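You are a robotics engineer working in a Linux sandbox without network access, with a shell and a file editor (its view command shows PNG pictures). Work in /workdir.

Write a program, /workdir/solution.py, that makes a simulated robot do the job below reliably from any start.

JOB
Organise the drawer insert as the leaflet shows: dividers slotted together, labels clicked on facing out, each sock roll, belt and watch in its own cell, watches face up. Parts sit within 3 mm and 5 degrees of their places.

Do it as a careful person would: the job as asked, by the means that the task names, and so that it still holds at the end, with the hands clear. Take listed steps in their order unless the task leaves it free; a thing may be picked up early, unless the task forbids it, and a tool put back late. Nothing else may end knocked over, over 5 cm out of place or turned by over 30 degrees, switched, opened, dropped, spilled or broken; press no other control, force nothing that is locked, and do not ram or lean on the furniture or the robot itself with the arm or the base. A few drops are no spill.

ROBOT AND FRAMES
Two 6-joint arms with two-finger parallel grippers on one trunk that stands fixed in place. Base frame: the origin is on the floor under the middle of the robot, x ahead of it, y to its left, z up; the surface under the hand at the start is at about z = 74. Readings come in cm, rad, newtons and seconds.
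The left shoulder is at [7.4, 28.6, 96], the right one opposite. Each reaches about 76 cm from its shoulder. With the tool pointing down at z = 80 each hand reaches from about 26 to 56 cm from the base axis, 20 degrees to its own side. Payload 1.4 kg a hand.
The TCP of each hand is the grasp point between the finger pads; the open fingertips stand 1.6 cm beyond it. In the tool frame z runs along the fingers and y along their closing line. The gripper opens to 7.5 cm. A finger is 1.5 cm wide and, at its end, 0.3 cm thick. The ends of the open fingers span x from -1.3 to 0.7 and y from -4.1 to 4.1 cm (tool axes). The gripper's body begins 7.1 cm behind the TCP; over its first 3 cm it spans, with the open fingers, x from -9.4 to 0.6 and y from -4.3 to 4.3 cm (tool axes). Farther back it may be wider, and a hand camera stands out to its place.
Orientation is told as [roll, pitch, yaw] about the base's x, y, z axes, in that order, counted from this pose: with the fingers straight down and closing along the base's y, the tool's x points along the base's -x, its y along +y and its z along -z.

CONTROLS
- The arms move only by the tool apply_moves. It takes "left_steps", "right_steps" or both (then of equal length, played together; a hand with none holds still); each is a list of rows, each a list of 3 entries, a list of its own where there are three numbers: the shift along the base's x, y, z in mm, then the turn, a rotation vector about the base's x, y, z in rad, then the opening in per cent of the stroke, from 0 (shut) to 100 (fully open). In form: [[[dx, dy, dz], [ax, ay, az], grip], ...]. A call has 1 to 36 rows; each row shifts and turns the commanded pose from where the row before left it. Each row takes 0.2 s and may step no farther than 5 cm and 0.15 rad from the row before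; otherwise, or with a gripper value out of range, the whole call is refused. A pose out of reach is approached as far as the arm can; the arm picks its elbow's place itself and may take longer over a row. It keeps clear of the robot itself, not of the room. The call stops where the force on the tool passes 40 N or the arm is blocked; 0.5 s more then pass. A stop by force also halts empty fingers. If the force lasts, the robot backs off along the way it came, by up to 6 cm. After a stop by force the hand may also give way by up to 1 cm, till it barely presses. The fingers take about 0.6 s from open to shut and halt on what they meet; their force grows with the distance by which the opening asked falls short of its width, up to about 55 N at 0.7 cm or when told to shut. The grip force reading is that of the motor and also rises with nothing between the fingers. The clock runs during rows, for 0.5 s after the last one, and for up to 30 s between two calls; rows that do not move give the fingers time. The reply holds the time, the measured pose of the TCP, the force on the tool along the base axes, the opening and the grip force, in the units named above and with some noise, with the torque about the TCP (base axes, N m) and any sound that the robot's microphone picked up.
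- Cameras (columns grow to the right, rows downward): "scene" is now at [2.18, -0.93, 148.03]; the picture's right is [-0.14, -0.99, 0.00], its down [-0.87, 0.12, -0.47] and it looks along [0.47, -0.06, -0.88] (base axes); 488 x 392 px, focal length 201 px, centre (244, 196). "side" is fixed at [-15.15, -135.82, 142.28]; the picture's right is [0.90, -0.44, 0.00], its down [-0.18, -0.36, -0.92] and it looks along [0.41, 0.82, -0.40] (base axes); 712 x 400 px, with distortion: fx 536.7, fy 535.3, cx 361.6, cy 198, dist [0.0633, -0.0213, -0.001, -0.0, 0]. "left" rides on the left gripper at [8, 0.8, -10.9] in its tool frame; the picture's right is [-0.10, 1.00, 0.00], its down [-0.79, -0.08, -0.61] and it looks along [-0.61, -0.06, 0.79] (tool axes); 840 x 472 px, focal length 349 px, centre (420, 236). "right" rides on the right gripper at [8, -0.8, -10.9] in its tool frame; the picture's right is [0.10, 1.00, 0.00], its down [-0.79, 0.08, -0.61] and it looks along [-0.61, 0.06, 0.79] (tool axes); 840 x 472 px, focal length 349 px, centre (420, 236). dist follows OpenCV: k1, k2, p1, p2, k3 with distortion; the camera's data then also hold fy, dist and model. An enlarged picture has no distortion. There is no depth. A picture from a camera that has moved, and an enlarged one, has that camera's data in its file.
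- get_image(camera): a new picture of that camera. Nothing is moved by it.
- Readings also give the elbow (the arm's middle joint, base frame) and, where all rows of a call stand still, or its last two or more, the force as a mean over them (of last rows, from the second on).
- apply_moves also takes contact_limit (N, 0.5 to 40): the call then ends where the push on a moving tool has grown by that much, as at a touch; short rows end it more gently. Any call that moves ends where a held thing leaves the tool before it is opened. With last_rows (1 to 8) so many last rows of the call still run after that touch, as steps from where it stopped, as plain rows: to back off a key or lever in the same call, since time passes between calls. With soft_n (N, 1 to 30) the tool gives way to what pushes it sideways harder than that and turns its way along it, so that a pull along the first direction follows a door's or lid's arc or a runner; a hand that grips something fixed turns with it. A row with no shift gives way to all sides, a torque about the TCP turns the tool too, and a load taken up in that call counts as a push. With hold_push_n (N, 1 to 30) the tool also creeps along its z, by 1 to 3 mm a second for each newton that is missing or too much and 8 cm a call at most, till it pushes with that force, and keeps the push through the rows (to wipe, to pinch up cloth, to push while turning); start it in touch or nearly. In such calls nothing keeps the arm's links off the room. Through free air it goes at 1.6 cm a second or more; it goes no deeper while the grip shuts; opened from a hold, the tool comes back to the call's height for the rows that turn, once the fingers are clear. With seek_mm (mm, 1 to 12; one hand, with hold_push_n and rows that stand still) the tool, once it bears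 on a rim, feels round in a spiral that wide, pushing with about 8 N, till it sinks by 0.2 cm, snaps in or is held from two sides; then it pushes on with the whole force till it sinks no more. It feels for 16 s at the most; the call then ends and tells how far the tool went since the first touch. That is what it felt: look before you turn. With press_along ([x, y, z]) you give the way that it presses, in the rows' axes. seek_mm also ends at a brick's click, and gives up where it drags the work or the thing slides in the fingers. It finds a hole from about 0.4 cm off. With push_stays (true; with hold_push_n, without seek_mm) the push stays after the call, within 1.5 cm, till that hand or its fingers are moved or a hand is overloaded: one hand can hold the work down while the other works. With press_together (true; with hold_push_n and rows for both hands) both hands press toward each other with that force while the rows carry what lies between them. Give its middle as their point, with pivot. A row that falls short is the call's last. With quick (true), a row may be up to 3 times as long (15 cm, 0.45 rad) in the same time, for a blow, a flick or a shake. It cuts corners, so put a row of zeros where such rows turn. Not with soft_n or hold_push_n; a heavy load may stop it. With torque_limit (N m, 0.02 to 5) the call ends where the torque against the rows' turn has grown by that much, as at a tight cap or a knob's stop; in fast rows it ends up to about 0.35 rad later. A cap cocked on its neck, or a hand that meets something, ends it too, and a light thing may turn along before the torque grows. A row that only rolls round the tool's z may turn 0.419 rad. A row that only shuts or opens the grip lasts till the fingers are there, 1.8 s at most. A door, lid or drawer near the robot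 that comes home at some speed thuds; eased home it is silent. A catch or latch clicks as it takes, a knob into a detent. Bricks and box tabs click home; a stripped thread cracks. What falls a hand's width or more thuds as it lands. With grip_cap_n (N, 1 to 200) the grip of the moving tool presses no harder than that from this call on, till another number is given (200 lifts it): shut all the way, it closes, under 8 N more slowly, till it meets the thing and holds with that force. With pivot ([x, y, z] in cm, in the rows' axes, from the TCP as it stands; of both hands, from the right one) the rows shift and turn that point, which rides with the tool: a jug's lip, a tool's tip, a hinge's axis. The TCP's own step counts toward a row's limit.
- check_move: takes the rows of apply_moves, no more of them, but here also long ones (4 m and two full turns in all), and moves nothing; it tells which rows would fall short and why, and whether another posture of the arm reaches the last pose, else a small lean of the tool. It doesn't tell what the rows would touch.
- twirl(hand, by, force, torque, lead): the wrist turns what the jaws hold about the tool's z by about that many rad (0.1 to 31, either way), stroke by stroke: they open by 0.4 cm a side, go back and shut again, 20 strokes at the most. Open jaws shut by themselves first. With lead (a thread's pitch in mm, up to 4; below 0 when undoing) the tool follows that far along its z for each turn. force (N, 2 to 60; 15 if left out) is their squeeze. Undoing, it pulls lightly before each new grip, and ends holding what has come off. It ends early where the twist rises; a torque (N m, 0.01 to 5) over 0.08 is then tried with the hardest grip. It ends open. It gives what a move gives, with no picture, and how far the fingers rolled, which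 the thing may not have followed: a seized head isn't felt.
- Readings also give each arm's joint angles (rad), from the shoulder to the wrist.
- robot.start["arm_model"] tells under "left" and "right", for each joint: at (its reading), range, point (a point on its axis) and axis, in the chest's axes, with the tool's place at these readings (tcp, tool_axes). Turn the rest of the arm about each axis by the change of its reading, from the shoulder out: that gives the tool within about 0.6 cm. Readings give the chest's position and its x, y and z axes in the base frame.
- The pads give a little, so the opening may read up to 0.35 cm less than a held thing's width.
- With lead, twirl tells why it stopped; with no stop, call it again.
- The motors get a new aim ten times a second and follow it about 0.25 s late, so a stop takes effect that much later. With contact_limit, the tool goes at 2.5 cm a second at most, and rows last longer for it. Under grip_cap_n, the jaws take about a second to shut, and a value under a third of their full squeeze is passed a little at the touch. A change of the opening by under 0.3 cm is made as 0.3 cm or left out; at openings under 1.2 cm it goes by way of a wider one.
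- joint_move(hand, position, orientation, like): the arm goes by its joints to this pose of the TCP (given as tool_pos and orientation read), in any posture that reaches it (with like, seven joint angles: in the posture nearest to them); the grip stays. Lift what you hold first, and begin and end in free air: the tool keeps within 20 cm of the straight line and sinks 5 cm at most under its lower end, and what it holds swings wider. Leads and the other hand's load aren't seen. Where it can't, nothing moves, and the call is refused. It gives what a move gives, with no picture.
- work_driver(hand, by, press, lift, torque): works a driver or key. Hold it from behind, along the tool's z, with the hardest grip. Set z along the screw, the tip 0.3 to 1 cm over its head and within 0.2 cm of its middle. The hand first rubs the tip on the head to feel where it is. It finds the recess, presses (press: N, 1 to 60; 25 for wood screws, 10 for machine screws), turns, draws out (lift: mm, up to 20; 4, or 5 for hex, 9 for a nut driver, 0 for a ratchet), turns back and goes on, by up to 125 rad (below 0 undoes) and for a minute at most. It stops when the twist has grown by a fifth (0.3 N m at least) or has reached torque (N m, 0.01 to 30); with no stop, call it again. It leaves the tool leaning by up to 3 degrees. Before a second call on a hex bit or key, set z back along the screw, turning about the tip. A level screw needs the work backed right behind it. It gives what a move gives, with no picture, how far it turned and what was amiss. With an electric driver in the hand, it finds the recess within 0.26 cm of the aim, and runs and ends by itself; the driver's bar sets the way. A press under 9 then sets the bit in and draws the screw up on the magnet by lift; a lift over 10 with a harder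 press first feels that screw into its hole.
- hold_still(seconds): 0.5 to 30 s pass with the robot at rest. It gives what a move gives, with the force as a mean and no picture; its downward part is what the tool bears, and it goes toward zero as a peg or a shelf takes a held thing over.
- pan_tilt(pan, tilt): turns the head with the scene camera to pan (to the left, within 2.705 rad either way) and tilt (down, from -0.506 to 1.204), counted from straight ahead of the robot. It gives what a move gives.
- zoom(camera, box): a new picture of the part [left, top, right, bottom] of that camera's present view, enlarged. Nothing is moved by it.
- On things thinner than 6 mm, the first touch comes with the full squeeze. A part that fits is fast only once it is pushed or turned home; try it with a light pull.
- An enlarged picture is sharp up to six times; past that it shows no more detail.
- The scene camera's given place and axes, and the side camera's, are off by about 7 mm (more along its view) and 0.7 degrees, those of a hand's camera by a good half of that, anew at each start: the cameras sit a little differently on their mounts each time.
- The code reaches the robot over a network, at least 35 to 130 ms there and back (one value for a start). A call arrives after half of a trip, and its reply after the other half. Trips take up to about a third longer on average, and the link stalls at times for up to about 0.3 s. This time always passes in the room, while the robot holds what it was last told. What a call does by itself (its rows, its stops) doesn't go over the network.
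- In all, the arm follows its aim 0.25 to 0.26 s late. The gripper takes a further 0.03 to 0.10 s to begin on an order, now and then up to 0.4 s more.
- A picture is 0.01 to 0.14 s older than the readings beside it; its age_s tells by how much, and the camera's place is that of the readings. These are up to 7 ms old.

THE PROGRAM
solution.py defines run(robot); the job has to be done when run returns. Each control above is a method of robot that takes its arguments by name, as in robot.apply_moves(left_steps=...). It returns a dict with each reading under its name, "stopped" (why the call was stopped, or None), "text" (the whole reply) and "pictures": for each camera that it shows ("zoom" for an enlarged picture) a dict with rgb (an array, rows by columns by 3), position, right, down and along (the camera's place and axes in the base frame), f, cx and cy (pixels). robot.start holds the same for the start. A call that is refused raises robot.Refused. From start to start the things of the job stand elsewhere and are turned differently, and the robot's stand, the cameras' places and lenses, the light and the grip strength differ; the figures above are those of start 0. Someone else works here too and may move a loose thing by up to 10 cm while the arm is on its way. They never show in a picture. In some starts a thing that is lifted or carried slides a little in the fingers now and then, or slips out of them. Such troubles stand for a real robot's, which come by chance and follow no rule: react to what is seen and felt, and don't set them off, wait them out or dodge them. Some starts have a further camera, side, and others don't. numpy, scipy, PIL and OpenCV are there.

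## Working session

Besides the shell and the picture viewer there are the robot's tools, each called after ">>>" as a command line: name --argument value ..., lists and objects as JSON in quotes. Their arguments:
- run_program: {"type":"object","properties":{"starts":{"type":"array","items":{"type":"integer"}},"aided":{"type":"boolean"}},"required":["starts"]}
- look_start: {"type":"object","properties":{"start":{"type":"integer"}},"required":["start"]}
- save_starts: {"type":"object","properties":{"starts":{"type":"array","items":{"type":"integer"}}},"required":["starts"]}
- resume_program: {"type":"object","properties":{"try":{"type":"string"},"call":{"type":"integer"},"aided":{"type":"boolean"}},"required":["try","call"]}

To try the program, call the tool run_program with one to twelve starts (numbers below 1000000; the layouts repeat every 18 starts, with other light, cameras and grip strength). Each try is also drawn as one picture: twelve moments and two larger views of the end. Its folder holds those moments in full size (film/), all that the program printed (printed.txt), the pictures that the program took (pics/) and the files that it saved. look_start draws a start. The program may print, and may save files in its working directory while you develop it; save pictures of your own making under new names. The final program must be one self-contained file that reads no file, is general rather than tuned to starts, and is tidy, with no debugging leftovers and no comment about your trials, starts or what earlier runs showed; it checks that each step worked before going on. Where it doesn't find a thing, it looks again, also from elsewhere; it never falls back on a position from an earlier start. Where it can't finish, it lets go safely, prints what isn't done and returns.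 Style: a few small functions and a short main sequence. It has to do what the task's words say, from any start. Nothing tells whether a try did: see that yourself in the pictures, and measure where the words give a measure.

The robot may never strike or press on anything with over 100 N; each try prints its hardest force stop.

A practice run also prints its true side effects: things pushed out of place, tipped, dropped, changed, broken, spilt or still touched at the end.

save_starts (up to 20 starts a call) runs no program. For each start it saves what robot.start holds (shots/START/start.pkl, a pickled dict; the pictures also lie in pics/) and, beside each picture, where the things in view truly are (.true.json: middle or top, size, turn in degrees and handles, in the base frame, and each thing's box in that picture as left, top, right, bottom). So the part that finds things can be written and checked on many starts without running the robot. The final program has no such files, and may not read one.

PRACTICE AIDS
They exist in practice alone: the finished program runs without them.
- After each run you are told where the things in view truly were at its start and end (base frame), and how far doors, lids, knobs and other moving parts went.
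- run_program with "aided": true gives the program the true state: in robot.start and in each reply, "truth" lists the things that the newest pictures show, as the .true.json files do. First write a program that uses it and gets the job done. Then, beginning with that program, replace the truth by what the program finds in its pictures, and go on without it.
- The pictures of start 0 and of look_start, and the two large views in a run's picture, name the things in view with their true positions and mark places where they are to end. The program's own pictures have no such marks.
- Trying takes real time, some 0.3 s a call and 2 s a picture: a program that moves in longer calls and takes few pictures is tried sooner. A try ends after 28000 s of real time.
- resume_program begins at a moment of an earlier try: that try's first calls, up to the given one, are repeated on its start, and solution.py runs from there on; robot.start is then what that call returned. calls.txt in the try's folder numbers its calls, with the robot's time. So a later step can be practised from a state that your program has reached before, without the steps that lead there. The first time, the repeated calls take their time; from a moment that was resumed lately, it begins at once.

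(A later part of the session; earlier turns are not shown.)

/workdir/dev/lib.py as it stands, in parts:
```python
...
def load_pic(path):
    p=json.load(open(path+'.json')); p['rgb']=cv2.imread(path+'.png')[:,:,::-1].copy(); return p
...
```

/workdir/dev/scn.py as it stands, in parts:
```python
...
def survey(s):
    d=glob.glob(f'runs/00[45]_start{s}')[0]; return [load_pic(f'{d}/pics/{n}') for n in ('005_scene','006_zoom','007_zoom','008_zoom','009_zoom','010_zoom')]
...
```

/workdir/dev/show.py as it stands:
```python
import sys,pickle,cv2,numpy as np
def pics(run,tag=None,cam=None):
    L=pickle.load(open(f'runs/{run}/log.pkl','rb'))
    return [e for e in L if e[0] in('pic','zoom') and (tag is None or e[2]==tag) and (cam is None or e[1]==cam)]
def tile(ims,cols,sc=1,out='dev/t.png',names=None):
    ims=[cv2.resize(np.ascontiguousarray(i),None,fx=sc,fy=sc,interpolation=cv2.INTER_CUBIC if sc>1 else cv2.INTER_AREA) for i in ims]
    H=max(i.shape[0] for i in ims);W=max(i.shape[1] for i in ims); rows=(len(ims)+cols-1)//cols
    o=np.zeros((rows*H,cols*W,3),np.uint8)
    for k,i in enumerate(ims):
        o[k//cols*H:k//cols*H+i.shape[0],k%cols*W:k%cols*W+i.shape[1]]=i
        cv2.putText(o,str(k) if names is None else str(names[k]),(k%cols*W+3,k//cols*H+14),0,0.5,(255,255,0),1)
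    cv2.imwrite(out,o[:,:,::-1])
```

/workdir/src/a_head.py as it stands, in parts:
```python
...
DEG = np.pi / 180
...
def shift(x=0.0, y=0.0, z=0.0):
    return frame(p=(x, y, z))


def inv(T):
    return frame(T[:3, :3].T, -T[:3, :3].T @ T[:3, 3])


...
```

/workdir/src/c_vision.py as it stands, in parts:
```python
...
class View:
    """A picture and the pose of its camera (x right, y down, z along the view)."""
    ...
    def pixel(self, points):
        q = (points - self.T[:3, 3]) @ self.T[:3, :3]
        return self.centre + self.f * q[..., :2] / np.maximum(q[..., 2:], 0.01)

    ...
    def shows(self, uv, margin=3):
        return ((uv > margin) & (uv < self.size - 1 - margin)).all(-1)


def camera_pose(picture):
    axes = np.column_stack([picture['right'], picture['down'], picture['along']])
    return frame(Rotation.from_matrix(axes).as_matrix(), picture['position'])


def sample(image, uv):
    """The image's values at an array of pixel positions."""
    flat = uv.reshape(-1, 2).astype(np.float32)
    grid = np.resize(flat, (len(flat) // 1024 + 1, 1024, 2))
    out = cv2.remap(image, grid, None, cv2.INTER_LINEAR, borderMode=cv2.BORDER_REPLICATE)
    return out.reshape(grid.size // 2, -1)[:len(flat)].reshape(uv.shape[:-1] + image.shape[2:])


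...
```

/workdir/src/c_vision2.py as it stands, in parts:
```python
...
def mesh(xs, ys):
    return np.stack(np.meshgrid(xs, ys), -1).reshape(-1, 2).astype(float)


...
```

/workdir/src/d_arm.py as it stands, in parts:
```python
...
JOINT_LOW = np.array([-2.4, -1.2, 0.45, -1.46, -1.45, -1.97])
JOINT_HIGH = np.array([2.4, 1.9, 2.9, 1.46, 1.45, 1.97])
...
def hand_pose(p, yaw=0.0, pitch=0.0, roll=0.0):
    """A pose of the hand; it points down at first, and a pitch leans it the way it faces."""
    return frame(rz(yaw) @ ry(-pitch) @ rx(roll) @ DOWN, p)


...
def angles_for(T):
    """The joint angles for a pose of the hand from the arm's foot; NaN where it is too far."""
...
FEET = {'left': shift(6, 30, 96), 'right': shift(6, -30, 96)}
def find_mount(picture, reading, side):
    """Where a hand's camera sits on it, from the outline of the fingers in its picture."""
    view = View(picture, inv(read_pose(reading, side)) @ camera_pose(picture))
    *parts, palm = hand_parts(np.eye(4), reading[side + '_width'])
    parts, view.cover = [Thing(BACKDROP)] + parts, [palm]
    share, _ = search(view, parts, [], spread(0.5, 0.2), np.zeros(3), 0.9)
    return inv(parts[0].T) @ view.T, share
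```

View /workdir/dev/t.png

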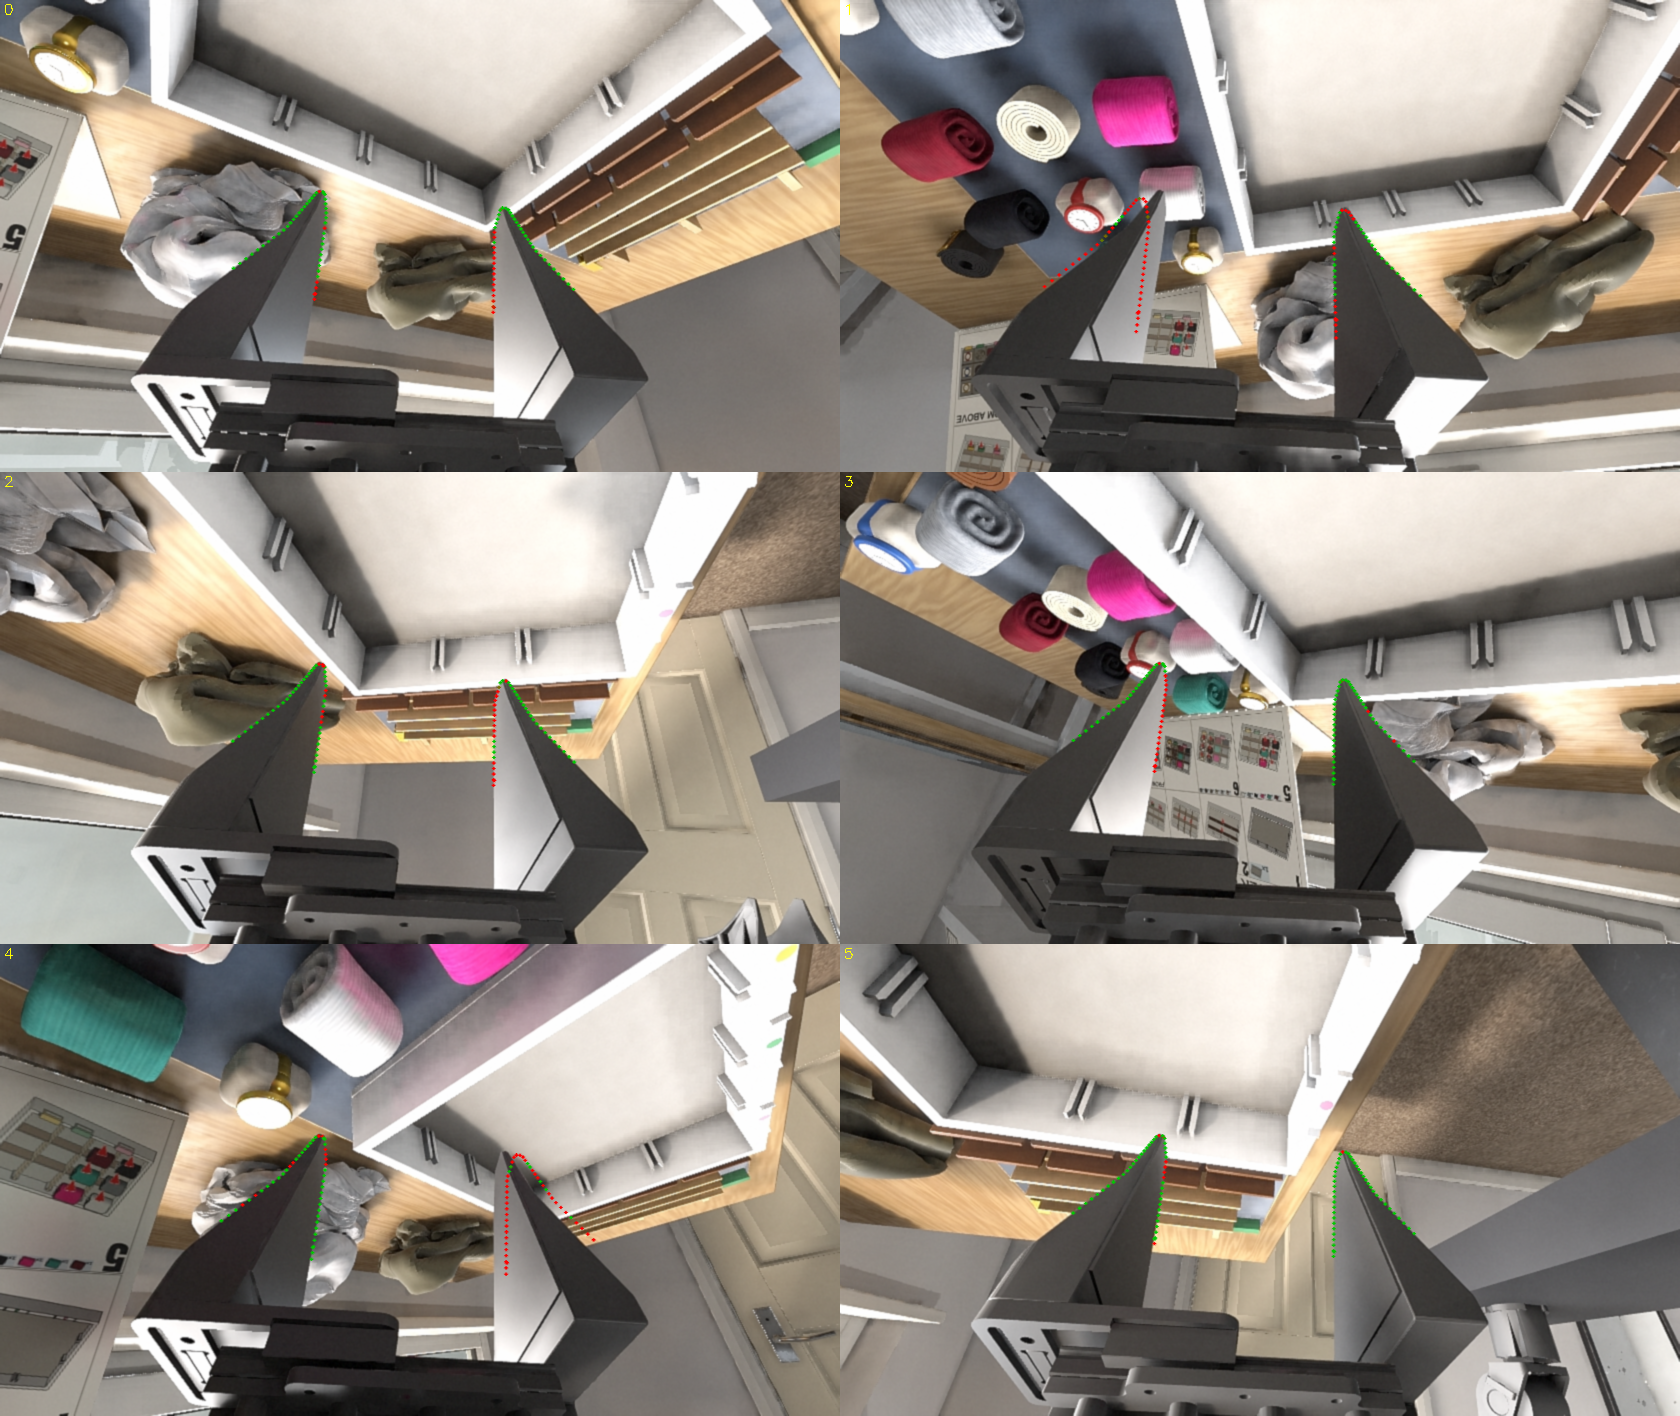

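```bash
cd /workdir && cat > dev/m1.py <<'E'
exec(open('/workdir/dev/lib.py').read())
for run in ('015_start30','015_start18','013_start3','012_start3'):
  calls=pickle.load(open(f'runs/{run}/calls.pkl','rb'))
  for side in ('right','left'):
    fs=sorted(glob.glob(f'runs/{run}/pics/*_{side}.json'))[1:9]
    rep=[calls[i-1][3] for i,c in enumerate(calls) if c[1]=='get_image' and c[2]['camera']==side]
    if not rep: continue
    P=[load_pic(f[:-5]) for f in fs]
    for nm,f in (('mean',np.mean),('median',np.median)):
      for k in (4,8):
        p=dict(P[0],rgb=f([x['rgb'] for x in P[:k]],0)); M,s=find_mount(p,rep[0],side); print(run,side,nm,k,round(s,2),M[:3,3])
E
python dev/m1.py; cat dev/labfit.py | head -60; python -c "
import pickle,numpy as np
np.set_printoptions(precision=2,suppress=True)
d=pickle.load(open('/workdir/dev/labT.pkl','rb')); print(type(d)); print(list(d.items())[:2] if isinstance(d,dict) else d[:2])"
```

```text
015_start30 right mean 4 0.8 [  8.35  -0.45 -11.01]
015_start30 right mean 8 0.96 [  8.34  -0.46 -10.98]
015_start30 right median 4 0.83 [  8.35  -0.45 -11.02]
015_start30 right median 8 0.96 [  8.35  -0.47 -10.99]
015_start18 right mean 4 0.93 [  8.06  -0.89 -11.04]
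015_start18 right mean 8 0.99 [  8.06  -0.91 -11.04]
015_start18 right median 4 0.91 [  8.06  -0.9  -11.07]
015_start18 right median 8 0.98 [  8.06  -0.9  -11.02]
015_start18 left mean 4 0.93 [  8.04   0.64 -11.18]
015_start18 left mean 8 0.97 [  8.05   0.65 -11.18]
015_start18 left median 4 0.92 [  8.02   0.62 -11.16]
015_start18 left median 8 0.97 [  8.06   0.68 -11.18]
013_start3 right mean 4 0.96 [  8.04  -1.09 -10.82]
013_start3 right mean 8 1.0 [  8.03  -1.09 -10.82]
013_start3 right median 4 0.95 [  8.05  -1.09 -10.83]
013_start3 right median 8 1.0 [  8.04  -1.09 -10.81]
013_start3 left mean 4 0.99 [  8.09   1.04 -10.97]
013_start3 left mean 8 0.99 [  8.1    1.04 -10.96]
013_start3 left median 4 0.99 [  8.1    1.03 -10.97]
013_start3 left median 8 0.99 [  8.1    1.05 -10.97]
012_start3 right mean 4 0.95 [  8.03  -1.09 -10.81]
012_start3 right mean 8 1.0 [  8.04  -1.1  -10.81]
012_start3 right median 4 0.92 [  8.05  -1.1  -10.83]
012_start3 right median 8 1.0 [  8.04  -1.11 -10.81]
012_start3 left mean 4 0.99 [  8.1    1.02 -10.96]
012_start3 left mean 8 0.99 [  8.1    1.03 -10.96]
012_start3 left median 4 0.99 [  8.1    1.02 -10.97]
012_start3 left median 8 0.99 [  8.1    1.05 -10.97]
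exec(open('dev/lib.py').read()); exec(open('dev/models0.py').read())
Z=pickle.load(open('dev/z8.pkl','rb'))
V=[z[1] for z in Z[:9]]
def lab(k,col):
    k=type('K',(),k)
    S=[(box((-k.w,k.w2),(-k.L,k.L),(0,k.t)),col)]
    S+=[(prism([(-k.w,0),(-k.g,0),(-k.g,-k.lt+k.c),(-k.w+k.e,-k.lt),(-k.w,-k.lt)],(-k.L2,k.L2),1),col)]
    S+=[(prism([(k.w2,0),(k.g2,0),(k.g2,-k.lb+k.c),(k.w2-k.e,-k.lb),(k.w2,-k.lb)],(-k.L2,k.L2),1),col)]
    return Shape(S,0.12)
k=dict(w=0.83,w2=0.83,L=2.2,L2=2.2,t=0.5,g=0.55,g2=0.55,lt=1.95,lb=1.08,c=0.35,e=0.08)
def mask(v,name):
    L=np.log(v.image+4); a,b=L[...,0]-L[...,1],L[...,2]-L[...,1]
    m={'green':(a+b<-0.35)&(a<-0.08),'pink':(a+b>0.33)&(a>0.12),'yellow':(b<-0.28-1.2*a)&(a>-0.08)}[name]
    n,l,st,_=cv2.connectedComponentsWithStats(cv2.morphologyEx(m.astype(np.uint8),cv2.MORPH_OPEN,np.ones((3,3))))
    return l==1+st[1:,4].argmax()
D=np.c_[np.cos(np.arange(24)*15*DEG),np.sin(np.arange(24)*15*DEG)]
COL=dict(green=(95,180,125),pink=(235,140,190),yellow=(240,215,85))
out={}
for name,ids in (('green',(0,1,2)),('pink',(5,6)),('yellow',(7,8))):
    vs=[V[i] for i in ids]; ms=[mask(v,name) for v in vs]
    H=[(np.argwhere(m)[:,::-1]@D.T).max(0) for m in ms]
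    c=np.mean([v.on_level(np.argwhere(m)[:,::-1].mean(0),0.9) for v,m in zip(vs,ms)],0)
    sh=lab(k,COL[name]); C=sh.corners[ConvexHull(sh.corners).vertices]
    res=[]
    for R0 in Rotation.create_group('O').as_matrix():
        def f(x):
            P=apply(nudge(frame(R0,c),x),C); return np.concatenate([(v.pixel(P)@D.T).max(0)-h for v,h in zip(vs,H)])
        r=least_squares(f,np.zeros(6),loss='soft_l1',max_nfev=30); res.append((r.cost,nudge(frame(R0,c),r.x)))
    res.sort(key=lambda r:r[0]); print(name,np.round([r[0] for r in res[:10]])); print(res[0][1])
    out[name]=(vs,Thing(sh,res[0][1]))
    for it in range(2): print(fit(vs,[out[name][1]],[Thing(KIT)],spread(0.1,2))[0])
pickle.dump({n:o[1].T for n,o in out.items()},open('dev/labT.pkl','wb'))
allv=[(v,n) for n in out for v in out[n][0]]
for it in range(3):
    k=fit_dims(lambda k:[[Thing(lab(k,COL[n]),out[n][1].T)] for v,n in allv],k,['w','w2','L','t','lt','lb','g','g2','c','e','L2'],[v for v,n in allv],[Thing(KIT)],reaches=(5,3),nuis=spread(0.01,0.03))
    for n in out:
        out[n][1].shape=lab(k,COL[n]); print(fit(out[n][0],[out[n][1]],[Thing(KIT)],spread(0.1,2))[0],end=' ')
ims=[]
for v,n in allv:
    t=out[n][1]; im=overlay(v,[t],[Thing(KIT)],2); 
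    for u in v.pixel(apply(t.T,t.shape.points)): cv2.circle(im,tuple(int(x) for x in np.round(((u+.5)*2-.5)*16)),8,(0,0,255),-1,cv2.LINE_AA,4)
    u=np.clip((v.pixel(t.T[:3,3])*2).astype(int),270,np.array(im.shape[1::-1])-270); ims.append(im[u[1]-270:u[1]+270,u[0]-270:u[0]+270])
tile(ims,4,0.85)
<class 'dict'>
[('green', array([[-0.  ,  0.6 , -0.8 , -5.48],
       [ 0.  ,  0.8 ,  0.6 , 42.5 ],
       [ 1.  ,  0.  , -0.  ,  0.89],
       [ 0.  ,  0.  ,  0.  ,  1.  ]])), ('pink', array([[ 0.01,  0.93,  0.37,  6.4 ],
       [ 0.03, -0.37,  0.93, 39.95],
       [ 1.  , -0.  , -0.03,  0.87],
       [ 0.  ,  0.  ,  0.  ,  1.  ]]))]
```

```bash
cd /workdir && cat dev/scn.py; cat dev/s7.py | head -40; ls runs/004_start0 runs/004_start0/pics
```

```text
def kit_things(): return [Thing(KIT)]+[Thing(LONG if y<26 else SHORT,shift(2,y,2)) for y in RACK_Y]
def survey(s):
    d=glob.glob(f'runs/00[45]_start{s}')[0]; return [load_pic(f'{d}/pics/{n}') for n in ('005_scene','006_zoom','007_zoom','008_zoom','009_zoom','010_zoom')]
def truth(s):
    seen={}
    for f in glob.glob(f'shots/{s}/pics/*.true.json'):
        for t in json.load(open(f))['things']: seen[(t['name'],tuple(t['centre']))]=t
    ins=[t for t in seen.values() if t['name']=='drawer insert'][0]; W=frame(rz((ins['yaw']+90)*DEG),ins['centre'][:2]+[74.8])
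    return W,[(t['name'],apply(inv(W),t['centre']),t['yaw']-ins['yaw']-90,t['tilt']) for t in seen.values()]
__name__='x'; exec(open('dev/s4.py').read())
ims=[]
def crop(v,p,r,n):
    im=v.image.clip(0,255).astype(np.uint8).copy(); u=np.clip(v.pixel(np.array(p,float)).astype(int),r,v.size-r)
    im=cv2.resize(im[u[1]-r:u[1]+r,u[0]-r:u[0]+r],(300,300),interpolation=cv2.INTER_CUBIC)
    for b in label_blobs(v,n):
        m=np.zeros(v.image.shape[:2],np.uint8); m[b[:,1].astype(int),b[:,0].astype(int)]=1
        cv2.drawContours(im,cv2.findContours(cv2.resize(m[u[1]-r:u[1]+r,u[0]-r:u[0]+r],(300,300),interpolation=0),1,1)[0],-1,(255,0,0),1)
    return im
for s,p,n in ((9,(3,42,2),'yellow'),(9,(16,39,1),'pink'),(14,(3,42,2),'yellow'),(15,(15,40,1),'yellow')):
    P=survey(s); v=balance(View(P[2],XS[s]@camera_pose(P[2])),rack()); ims.append(crop(v,p,60,n+' label'))
Z=pickle.load(open('dev/z8.pkl','rb'))
for i in (5,6): ims.append(crop(balance(Z[i][2],rack()),(6.4,39.9,1),70,'pink label'))
tile(ims,6)
runs/004_start0:
calls.txt
film
film.png
pics
printed.txt
solution.py

runs/004_start0/pics:
000_left.json
000_left.png
000_right.json
000_right.png
000_scene.json
000_scene.png
000_side.json
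000_side.png
005_scene.json
005_scene.png
006_zoom.json
006_zoom.png
007_zoom.json
007_zoom.png
008_zoom.json
008_zoom.png
009_zoom.json
009_zoom.png
010_zoom.json
010_zoom.png
011_zoom.json
011_zoom.png
```

```bash
cd /workdir && cat > dev/m2.py <<'E'
exec(open('/workdir/dev/lib.py').read()); exec(open('dev/scn.py').read())
XS=pickle.load(open('dev/sceneX.pkl','rb'))
ims=[]
for s in range(18):
    P=survey(s); best=None
    uv=mesh(np.arange(22*14)/14,np.arange(44*14)/14); W=np.c_[24-uv[:,1],50-uv[:,0],np.full(len(uv),1.0)]
    im=np.zeros((len(uv),3))
    for p in P[:1]+P[1:][::-1]:
        v=View(p,XS[s]@camera_pose(p)); u=v.pixel(W); ok=v.shows(u); im[ok]=sample(v.image,u[ok])
    ims.append((255*(im.reshape(44*14,-1,3)/255)**0.8).astype(np.uint8))
tile(ims,6,0.95)
E
python dev/m2.py
```

```text
(no output)
```

View /workdir/dev/t.png

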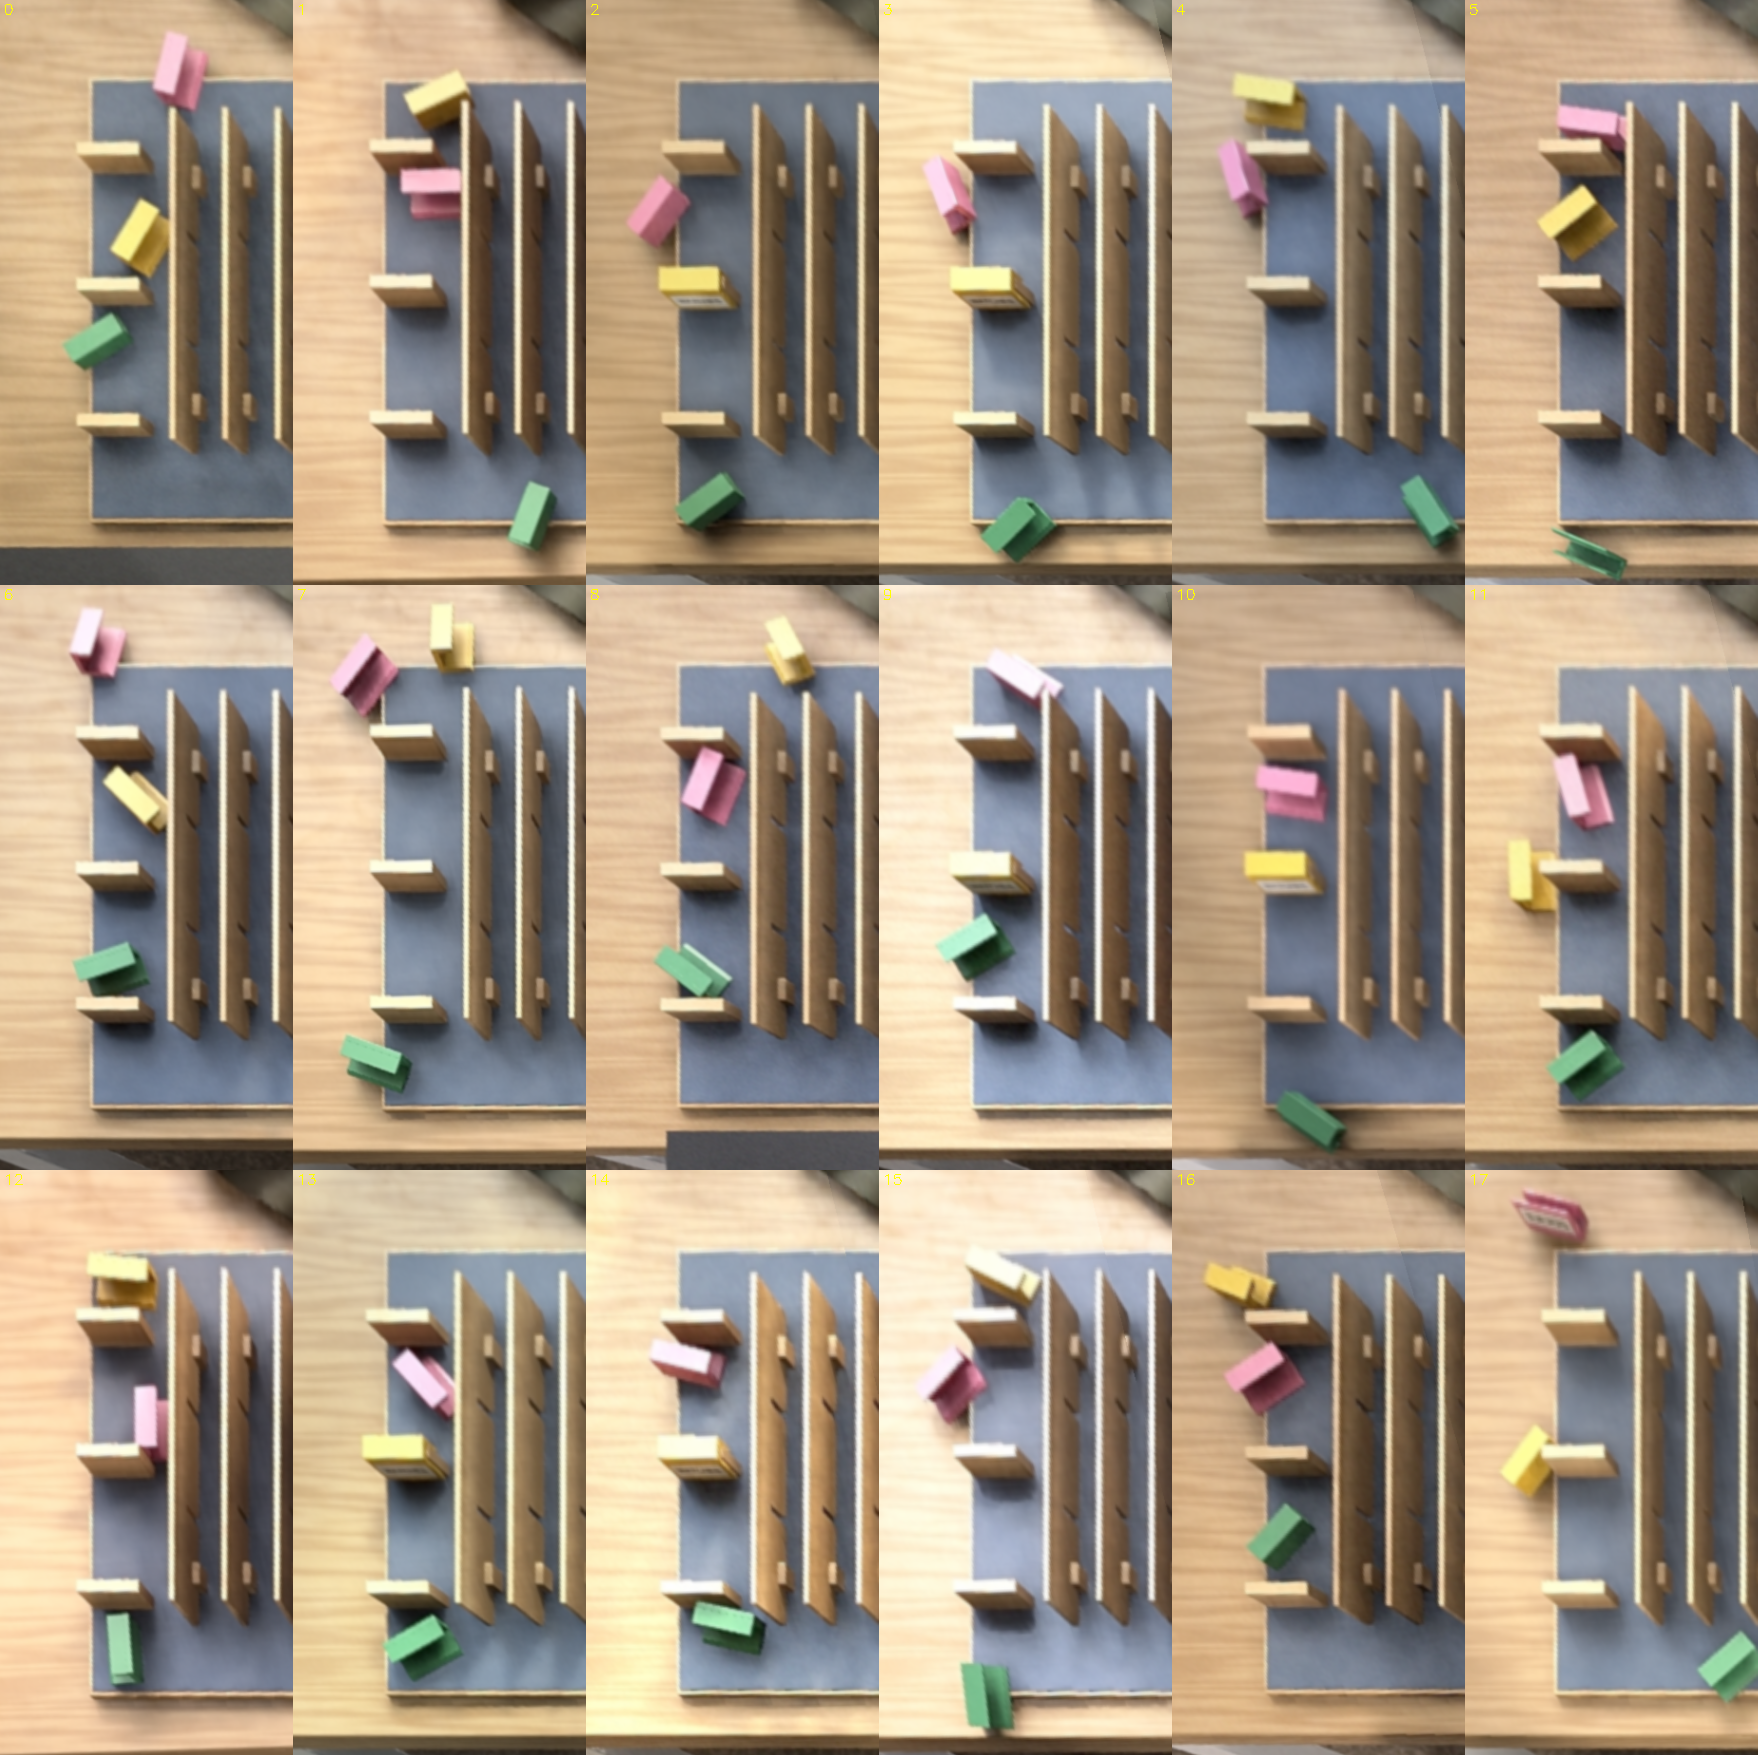

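```bash
cd /workdir && ls -la --time-style=full-iso runs/015_start18/ runs/015_start30 runs/014_start3 runs/013_start3 | cut -c24-120; tail -3 runs/015_start18/calls.txt | cut -c1-200; ls -la --time-style=full-iso runs/015_start18/pics | awk '{print $7,$9}' | grep png | sed -n '1p;10p;20p;30p;40p;50p;60p;$p'; python - <<'E'
import pickle,collections
c=pickle.load(open('/workdir/runs/015_start18/calls.pkl','rb'))
print(collections.Counter(x[1] for x in c), sum(len(x[2].get('left_steps',x[2].get('right_steps',[]))) for x in c))
print(c[-2][3]['text'])
E
```

```text
nt    4096 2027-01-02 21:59:53.099810991 +0000 .
nt    4096 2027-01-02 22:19:58.051868596 +0000 ..
nt  546952 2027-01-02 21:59:40.935810410 +0000 calls.pkl
nt    5163 1970-01-01 00:00:00.000000000 +0000 calls.txt
nt   58983 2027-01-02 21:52:41.026916042 +0000 ck_cal_49.pkl
nt  101497 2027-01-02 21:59:40.917359707 +0000 ck_div_228.pkl
nt    4096 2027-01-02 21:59:53.019810988 +0000 film
nt 1452220 1970-01-01 00:00:00.000000000 +0000 film.png
nt    8024 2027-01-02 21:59:40.917359707 +0000 log.txt
nt    4096 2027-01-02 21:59:40.776546457 +0000 pics
nt       0 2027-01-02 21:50:54.137368654 +0000 printed.txt
nt   43226 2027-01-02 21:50:53.764440409 +0000 solution.py
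nt 3066175 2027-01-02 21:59:40.942230854 +0000 views.pkl



nt    4096 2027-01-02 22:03:47.771822210 +0000 .
nt    4096 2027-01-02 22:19:58.051868596 +0000 ..
nt   88710 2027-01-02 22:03:40.003821839 +0000 calls.pkl
nt    1977 1970-01-01 00:00:00.000000000 +0000 calls.txt
nt    4096 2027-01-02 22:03:47.739822209 +0000 film
nt 1438116 1970-01-01 00:00:00.000000000 +0000 film.png
nt    1223 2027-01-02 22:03:38.051821746 +0000 log.txt
nt    4096 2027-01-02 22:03:39.960333588 +0000 pics
nt       0 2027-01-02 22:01:08.707814606 +0000 printed.txt
nt   44080 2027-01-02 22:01:08.367889478 +0000 solution.py
nt 1884184 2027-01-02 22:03:40.008931150 +0000 views.pkl



nt    4096 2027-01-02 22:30:46.023899573 +0000 .
nt    4096 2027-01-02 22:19:58.051868596 +0000 ..
nt  643097 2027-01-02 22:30:33.143898957 +0000 calls.pkl
nt    6057 1970-01-01 00:00:00.000000000 +0000 calls.txt
nt   52604 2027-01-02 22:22:17.554113010 +0000 ck_cal_62.pkl
nt   99379 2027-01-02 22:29:19.911189000 +0000 ck_div_239.pkl
nt  195010 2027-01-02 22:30:33.114656982 +0000 ck_lab_268.pkl
nt    4096 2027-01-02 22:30:45.839899564 +0000 film
nt 1422389 1970-01-01 00:00:00.000000000 +0000 film.png
nt    9087 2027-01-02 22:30:33.114656982 +0000 log.txt
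nt    4096 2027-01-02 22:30:32.217106584 +0000 pics
nt       0 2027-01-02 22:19:58.265033553 +0000 printed.txt
nt   56307 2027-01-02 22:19:57.949543493 +0000 solution.py
nt 5089185 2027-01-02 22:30:33.149576204 +0000 views.pkl



nt    4096 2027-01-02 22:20:59.431871530 +0000 .
nt    4096 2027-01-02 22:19:58.051868596 +0000 ..
nt   65987 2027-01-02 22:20:54.227871281 +0000 calls.pkl
nt     547 1970-01-01 00:00:00.000000000 +0000 calls.txt
nt    4096 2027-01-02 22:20:59.391871528 +0000 film
nt 1349083 1970-01-01 00:00:00.000000000 +0000 film.png
nt     669 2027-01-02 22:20:54.223871281 +0000 log.txt
nt    4096 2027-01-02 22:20:53.973731296 +0000 pics
nt     372 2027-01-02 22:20:54.223871281 +0000 printed.txt
nt   56307 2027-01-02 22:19:58.068522360 +0000 solution.py
nt  444189 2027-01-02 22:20:54.234162964 +0000 views.pkl
266 561.0 s get_image
267 567.6 s apply_moves
268 567.7 s get_image
00:00:00.000000000 000_left.png
00:00:00.000000000 012_zoom.png
00:00:00.000000000 044_right.png
00:00:00.000000000 077_left.png
00:00:00.000000000 139_right.png
00:00:00.000000000 192_right.png
00:00:00.000000000 251_left.png
00:00:00.000000000 309_left.png
Counter({'apply_moves': 194, 'get_image': 57, 'zoom': 16, 'pan_tilt': 1}) 1974
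time: 567.6
left_tool_pos: [41.51, 34.26, 82.97]
left_orientation: [0.024, -0.161, 1.311]
left_wrist_force: [-2.9, -0.5, 1.1]
left_torque: [-0.08, -0.06, 0.02]
left_width: 7.5
left_grasp_force: 0.1
left_joint angles: [-0.157, 0.483, 0.0, 1.82, 0.798, 1.726, 1.152]
left_elbow: [20.09, 32.19, 119.4]
right_tool_pos: [29.64, -27.38, 99.29]
right_orientation: [-0.117, -0.682, 1.417]
right_wrist_force: [1.9, -1.7, 1.7]
right_torque: [-0.07, 0.07, -0.02]
right_width: 0.0
right_grasp_force: 41.5
right_joint angles: [-0.19, -0.271, 0.0, 2.051, 1.239, 0.888, -1.524]
right_elbow: [1.0, -29.01, 121.4]
left joints allow a turn about the tool's z of: [3.316, -0.873]
chest position: [0.01, -0.0, 95.99]
chest axes: [[1.0, 0.0, 0.0], [0.0, 1.0, 0.0], [0.0, 0.0, 1.0]]
head pan, tilt: [0.051, 1.0]
```

```bash
cd /workdir && cat > dev/m3.py <<'E'
exec(open('/workdir/dev/lib.py').read())
LAY={0:(35.5,-4),1:(45.9,-4),2:(40.5,1),3:(40.5,6),5:(45.5,11),8:(35.5,6),11:(45.5,6),12:(50.4,-3.5),15:(50.5,6),16:(40.5,11),-1:(35.5,11),-2:(50.5,11)}
def room(T,lay,side='left'):
    q=angles_for(inv(FEET[side])@shift(*LAY[lay],74.8)@T); return np.nan_to_num(np.minimum(q-JOINT_LOW,JOINT_HIGH-q).min(),nan=-1)
for lay in LAY:
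    print(lay,LAY[lay])
    for sg in (1,-1):
        print('  ',sg,[[round(float(room(hand_pose((x,15.5,7),90*sg*DEG,-sg*l*DEG),lay)),2) for l in (50,65,80,90)] for x in (-8.3,0,8.3)])
    print('   front',[[round(float(room(hand_pose((-12.5,y,6.7),-90*DEG,l*DEG),lay)),2) for l in (0,15,30)] for y in (7.5,-3.75,-11.25)])
    print('   direct',[[round(float(room(hand_pose((-12.5,y,7),0,-l*DEG),lay)),2) for l in (48,65)] for y in (7.5,-3.75,-11.25)])
E
python dev/m3.py
```

```text
0 (35.5, -4)
   1 [[0.19, 0.23, 0.05, -1.17], [0.25, 0.27, 0.06, -1.17], [0.28, 0.3, 0.06, -1.17]]
   -1 [[0.27, 0.18, 0.1, -0.81], [0.62, 0.35, 0.08, -0.4], [0.61, 0.34, 0.07, -0.09]]
   front [[0.71, 0.74, 0.5], [0.46, 0.85, 0.91], [-0.01, 0.66, 1.11]]
   direct [[-0.02, -0.37], [-1.0, -1.0], [-1.0, -1.0]]
1 (45.9, -4)
   1 [[0.26, 0.28, 0.06, -1.17], [0.29, 0.31, 0.06, -1.17], [0.3, 0.32, 0.06, -1.17]]
   -1 [[0.62, 0.34, 0.08, -0.32], [0.6, 0.33, 0.07, -0.07], [0.6, 0.33, 0.06, -0.08]]
   front [[0.58, 0.85, 0.85], [0.25, 0.67, 1.05], [-1.0, 0.26, 0.83]]
   direct [[-1.0, -1.0], [-1.0, -1.0], [-1.0, -1.0]]
2 (40.5, 1)
   1 [[0.52, 0.33, 0.1, -0.11], [0.49, 0.33, 0.08, -0.45], [0.47, 0.32, 0.07, -1.0]]
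   -1 [[0.5, 0.32, -0.04, -1.17], [0.56, 0.32, 0.06, -1.17], [0.53, 0.32, 0.06, -1.17]]
   front [[0.73, 0.72, 0.53], [0.53, 0.87, 0.85], [0.28, 0.72, 1.13]]
   direct [[-0.14, -0.51], [-1.0, -1.0], [-1.0, -1.0]]
3 (40.5, 6)
   1 [[0.62, 0.41, 0.24, -0.15], [0.6, 0.37, 0.13, -0.48], [0.54, 0.35, -0.13, -1.0]]
   -1 [[0.32, -0.0, -0.6, -1.17], [0.34, 0.09, -0.47, -1.17], [0.35, 0.14, -0.36, -1.17]]
   front [[0.75, 0.59, 0.44], [0.64, 0.92, 0.69], [0.46, 0.83, 0.95]]
   direct [[-0.08, -0.4], [-0.28, -1.0], [-1.0, -1.0]]
5 (45.5, 11)
   1 [[0.59, 0.36, -0.04, -0.41], [0.44, 0.2, -0.3, -0.86], [0.14, -0.26, -1.0, -1.0]]
   -1 [[0.09, -0.24, -0.75, -1.17], [0.15, -0.13, -0.66, -1.17], [0.19, -0.08, -1.0, -1.0]]
   front [[0.78, 0.68, 0.6], [0.65, 0.89, 0.75], [0.51, 0.82, 0.94]]
   direct [[-0.24, -0.64], [-0.5, -1.0], [-1.0, -1.0]]
8 (35.5, 6)
   1 [[0.44, 0.45, 0.3, 0.03], [0.61, 0.39, 0.21, -0.28], [0.6, 0.36, 0.05, -0.65]]
   -1 [[0.3, -0.08, -0.69, -1.17], [0.32, 0.04, -0.55, -1.17], [0.34, 0.11, -0.43, -1.17]]
   front [[0.6, 0.42, 0.26], [0.69, 0.78, 0.54], [0.53, 0.9, 0.81]]
   direct [[0.1, -0.18], [-0.05, -0.4], [-0.27, -1.0]]
11 (45.5, 6)
   1 [[0.61, 0.38, 0.2, -0.35], [0.6, 0.36, -0.0, -0.75], [0.36, 0.17, -1.0, -1.0]]
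   -1 [[0.33, 0.06, -0.52, -1.17], [0.34, 0.12, -0.4, -1.17], [0.35, 0.17, -0.39, -1.0]]
   front [[0.73, 0.77, 0.64], [0.56, 0.85, 0.87], [0.36, 0.74, 1.09]]
   direct [[-0.3, -1.0], [-1.0, -1.0], [-1.0, -1.0]]
12 (50.4, -3.5)
   1 [[0.29, 0.32, 0.06, -1.17], [0.31, 0.32, 0.05, -1.17], [0.24, 0.2, 0.05, -1.17]]
   -1 [[0.61, 0.33, 0.07, -0.15], [0.6, 0.33, 0.06, -0.09], [0.21, 0.32, 0.06, -0.09]]
   front [[0.5, 0.77, 1.02], [-0.01, 0.57, 0.95], [-1.0, -1.0, 0.63]]
   direct [[-1.0, -1.0], [-1.0, -1.0], [-1.0, -1.0]]
15 (50.5, 6)
   1 [[0.6, 0.37, 0.09, -0.56], [0.48, 0.31, -0.22, -1.0], [-1.0, -1.0, -1.0, -1.0]]
   -1 [[0.34, 0.1, -0.45, -1.17], [0.35, 0.15, -0.34, -1.21], [-0.12, -1.0, -1.0, -1.0]]
   front [[0.65, 0.82, 0.81], [0.46, 0.75, 1.02], [0.2, 0.62, 0.97]]
   direct [[-1.0, -1.0], [-1.0, -1.0], [-1.0, -1.0]]
16 (40.5, 11)
   1 [[0.65, 0.43, 0.08, -0.23], [0.54, 0.31, -0.12, -0.55], [0.35, 0.09, -0.49, -1.0]]
   -1 [[0.04, -0.32, -0.81, -1.17], [0.12, -0.19, -0.71, -1.17], [0.17, -0.09, -0.62, -1.17]]
   front [[0.61, 0.49, 0.39], [0.72, 0.75, 0.56], [0.59, 0.9, 0.77]]
   direct [[-0.03, -0.33], [-0.16, -0.55], [-0.39, -1.0]]
-1 (35.5, 11)
   1 [[0.58, 0.49, 0.19, -0.06], [0.62, 0.39, 0.01, -0.35], [0.48, 0.24, -0.23, -0.73]]
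   -1 [[-0.04, -0.43, -0.88, -1.17], [0.07, -0.26, -0.77, -1.17], [0.14, -0.15, -0.68, -1.17]]
   front [[0.45, 0.32, 0.21], [0.77, 0.61, 0.4], [0.64, 0.88, 0.62]]
   direct [[0.13, -0.13], [0.03, -0.28], [-0.1, -0.5]]
-2 (50.5, 11)
   1 [[0.51, 0.27, -0.18, -0.64], [0.29, 0.03, -1.0, -1.0], [-1.0, -1.0, -1.0, -1.0]]
   -1 [[0.13, -0.17, -0.69, -1.17], [0.18, -0.08, -0.6, -1.0], [-1.0, -1.0, -1.0, -1.0]]
   front [[0.7, 0.75, 0.65], [0.56, 0.79, 0.96], [0.4, 0.71, 1.01]]
   direct [[-1.0, -1.0], [-1.0, -1.0], [-1.0, -1.0]]
```

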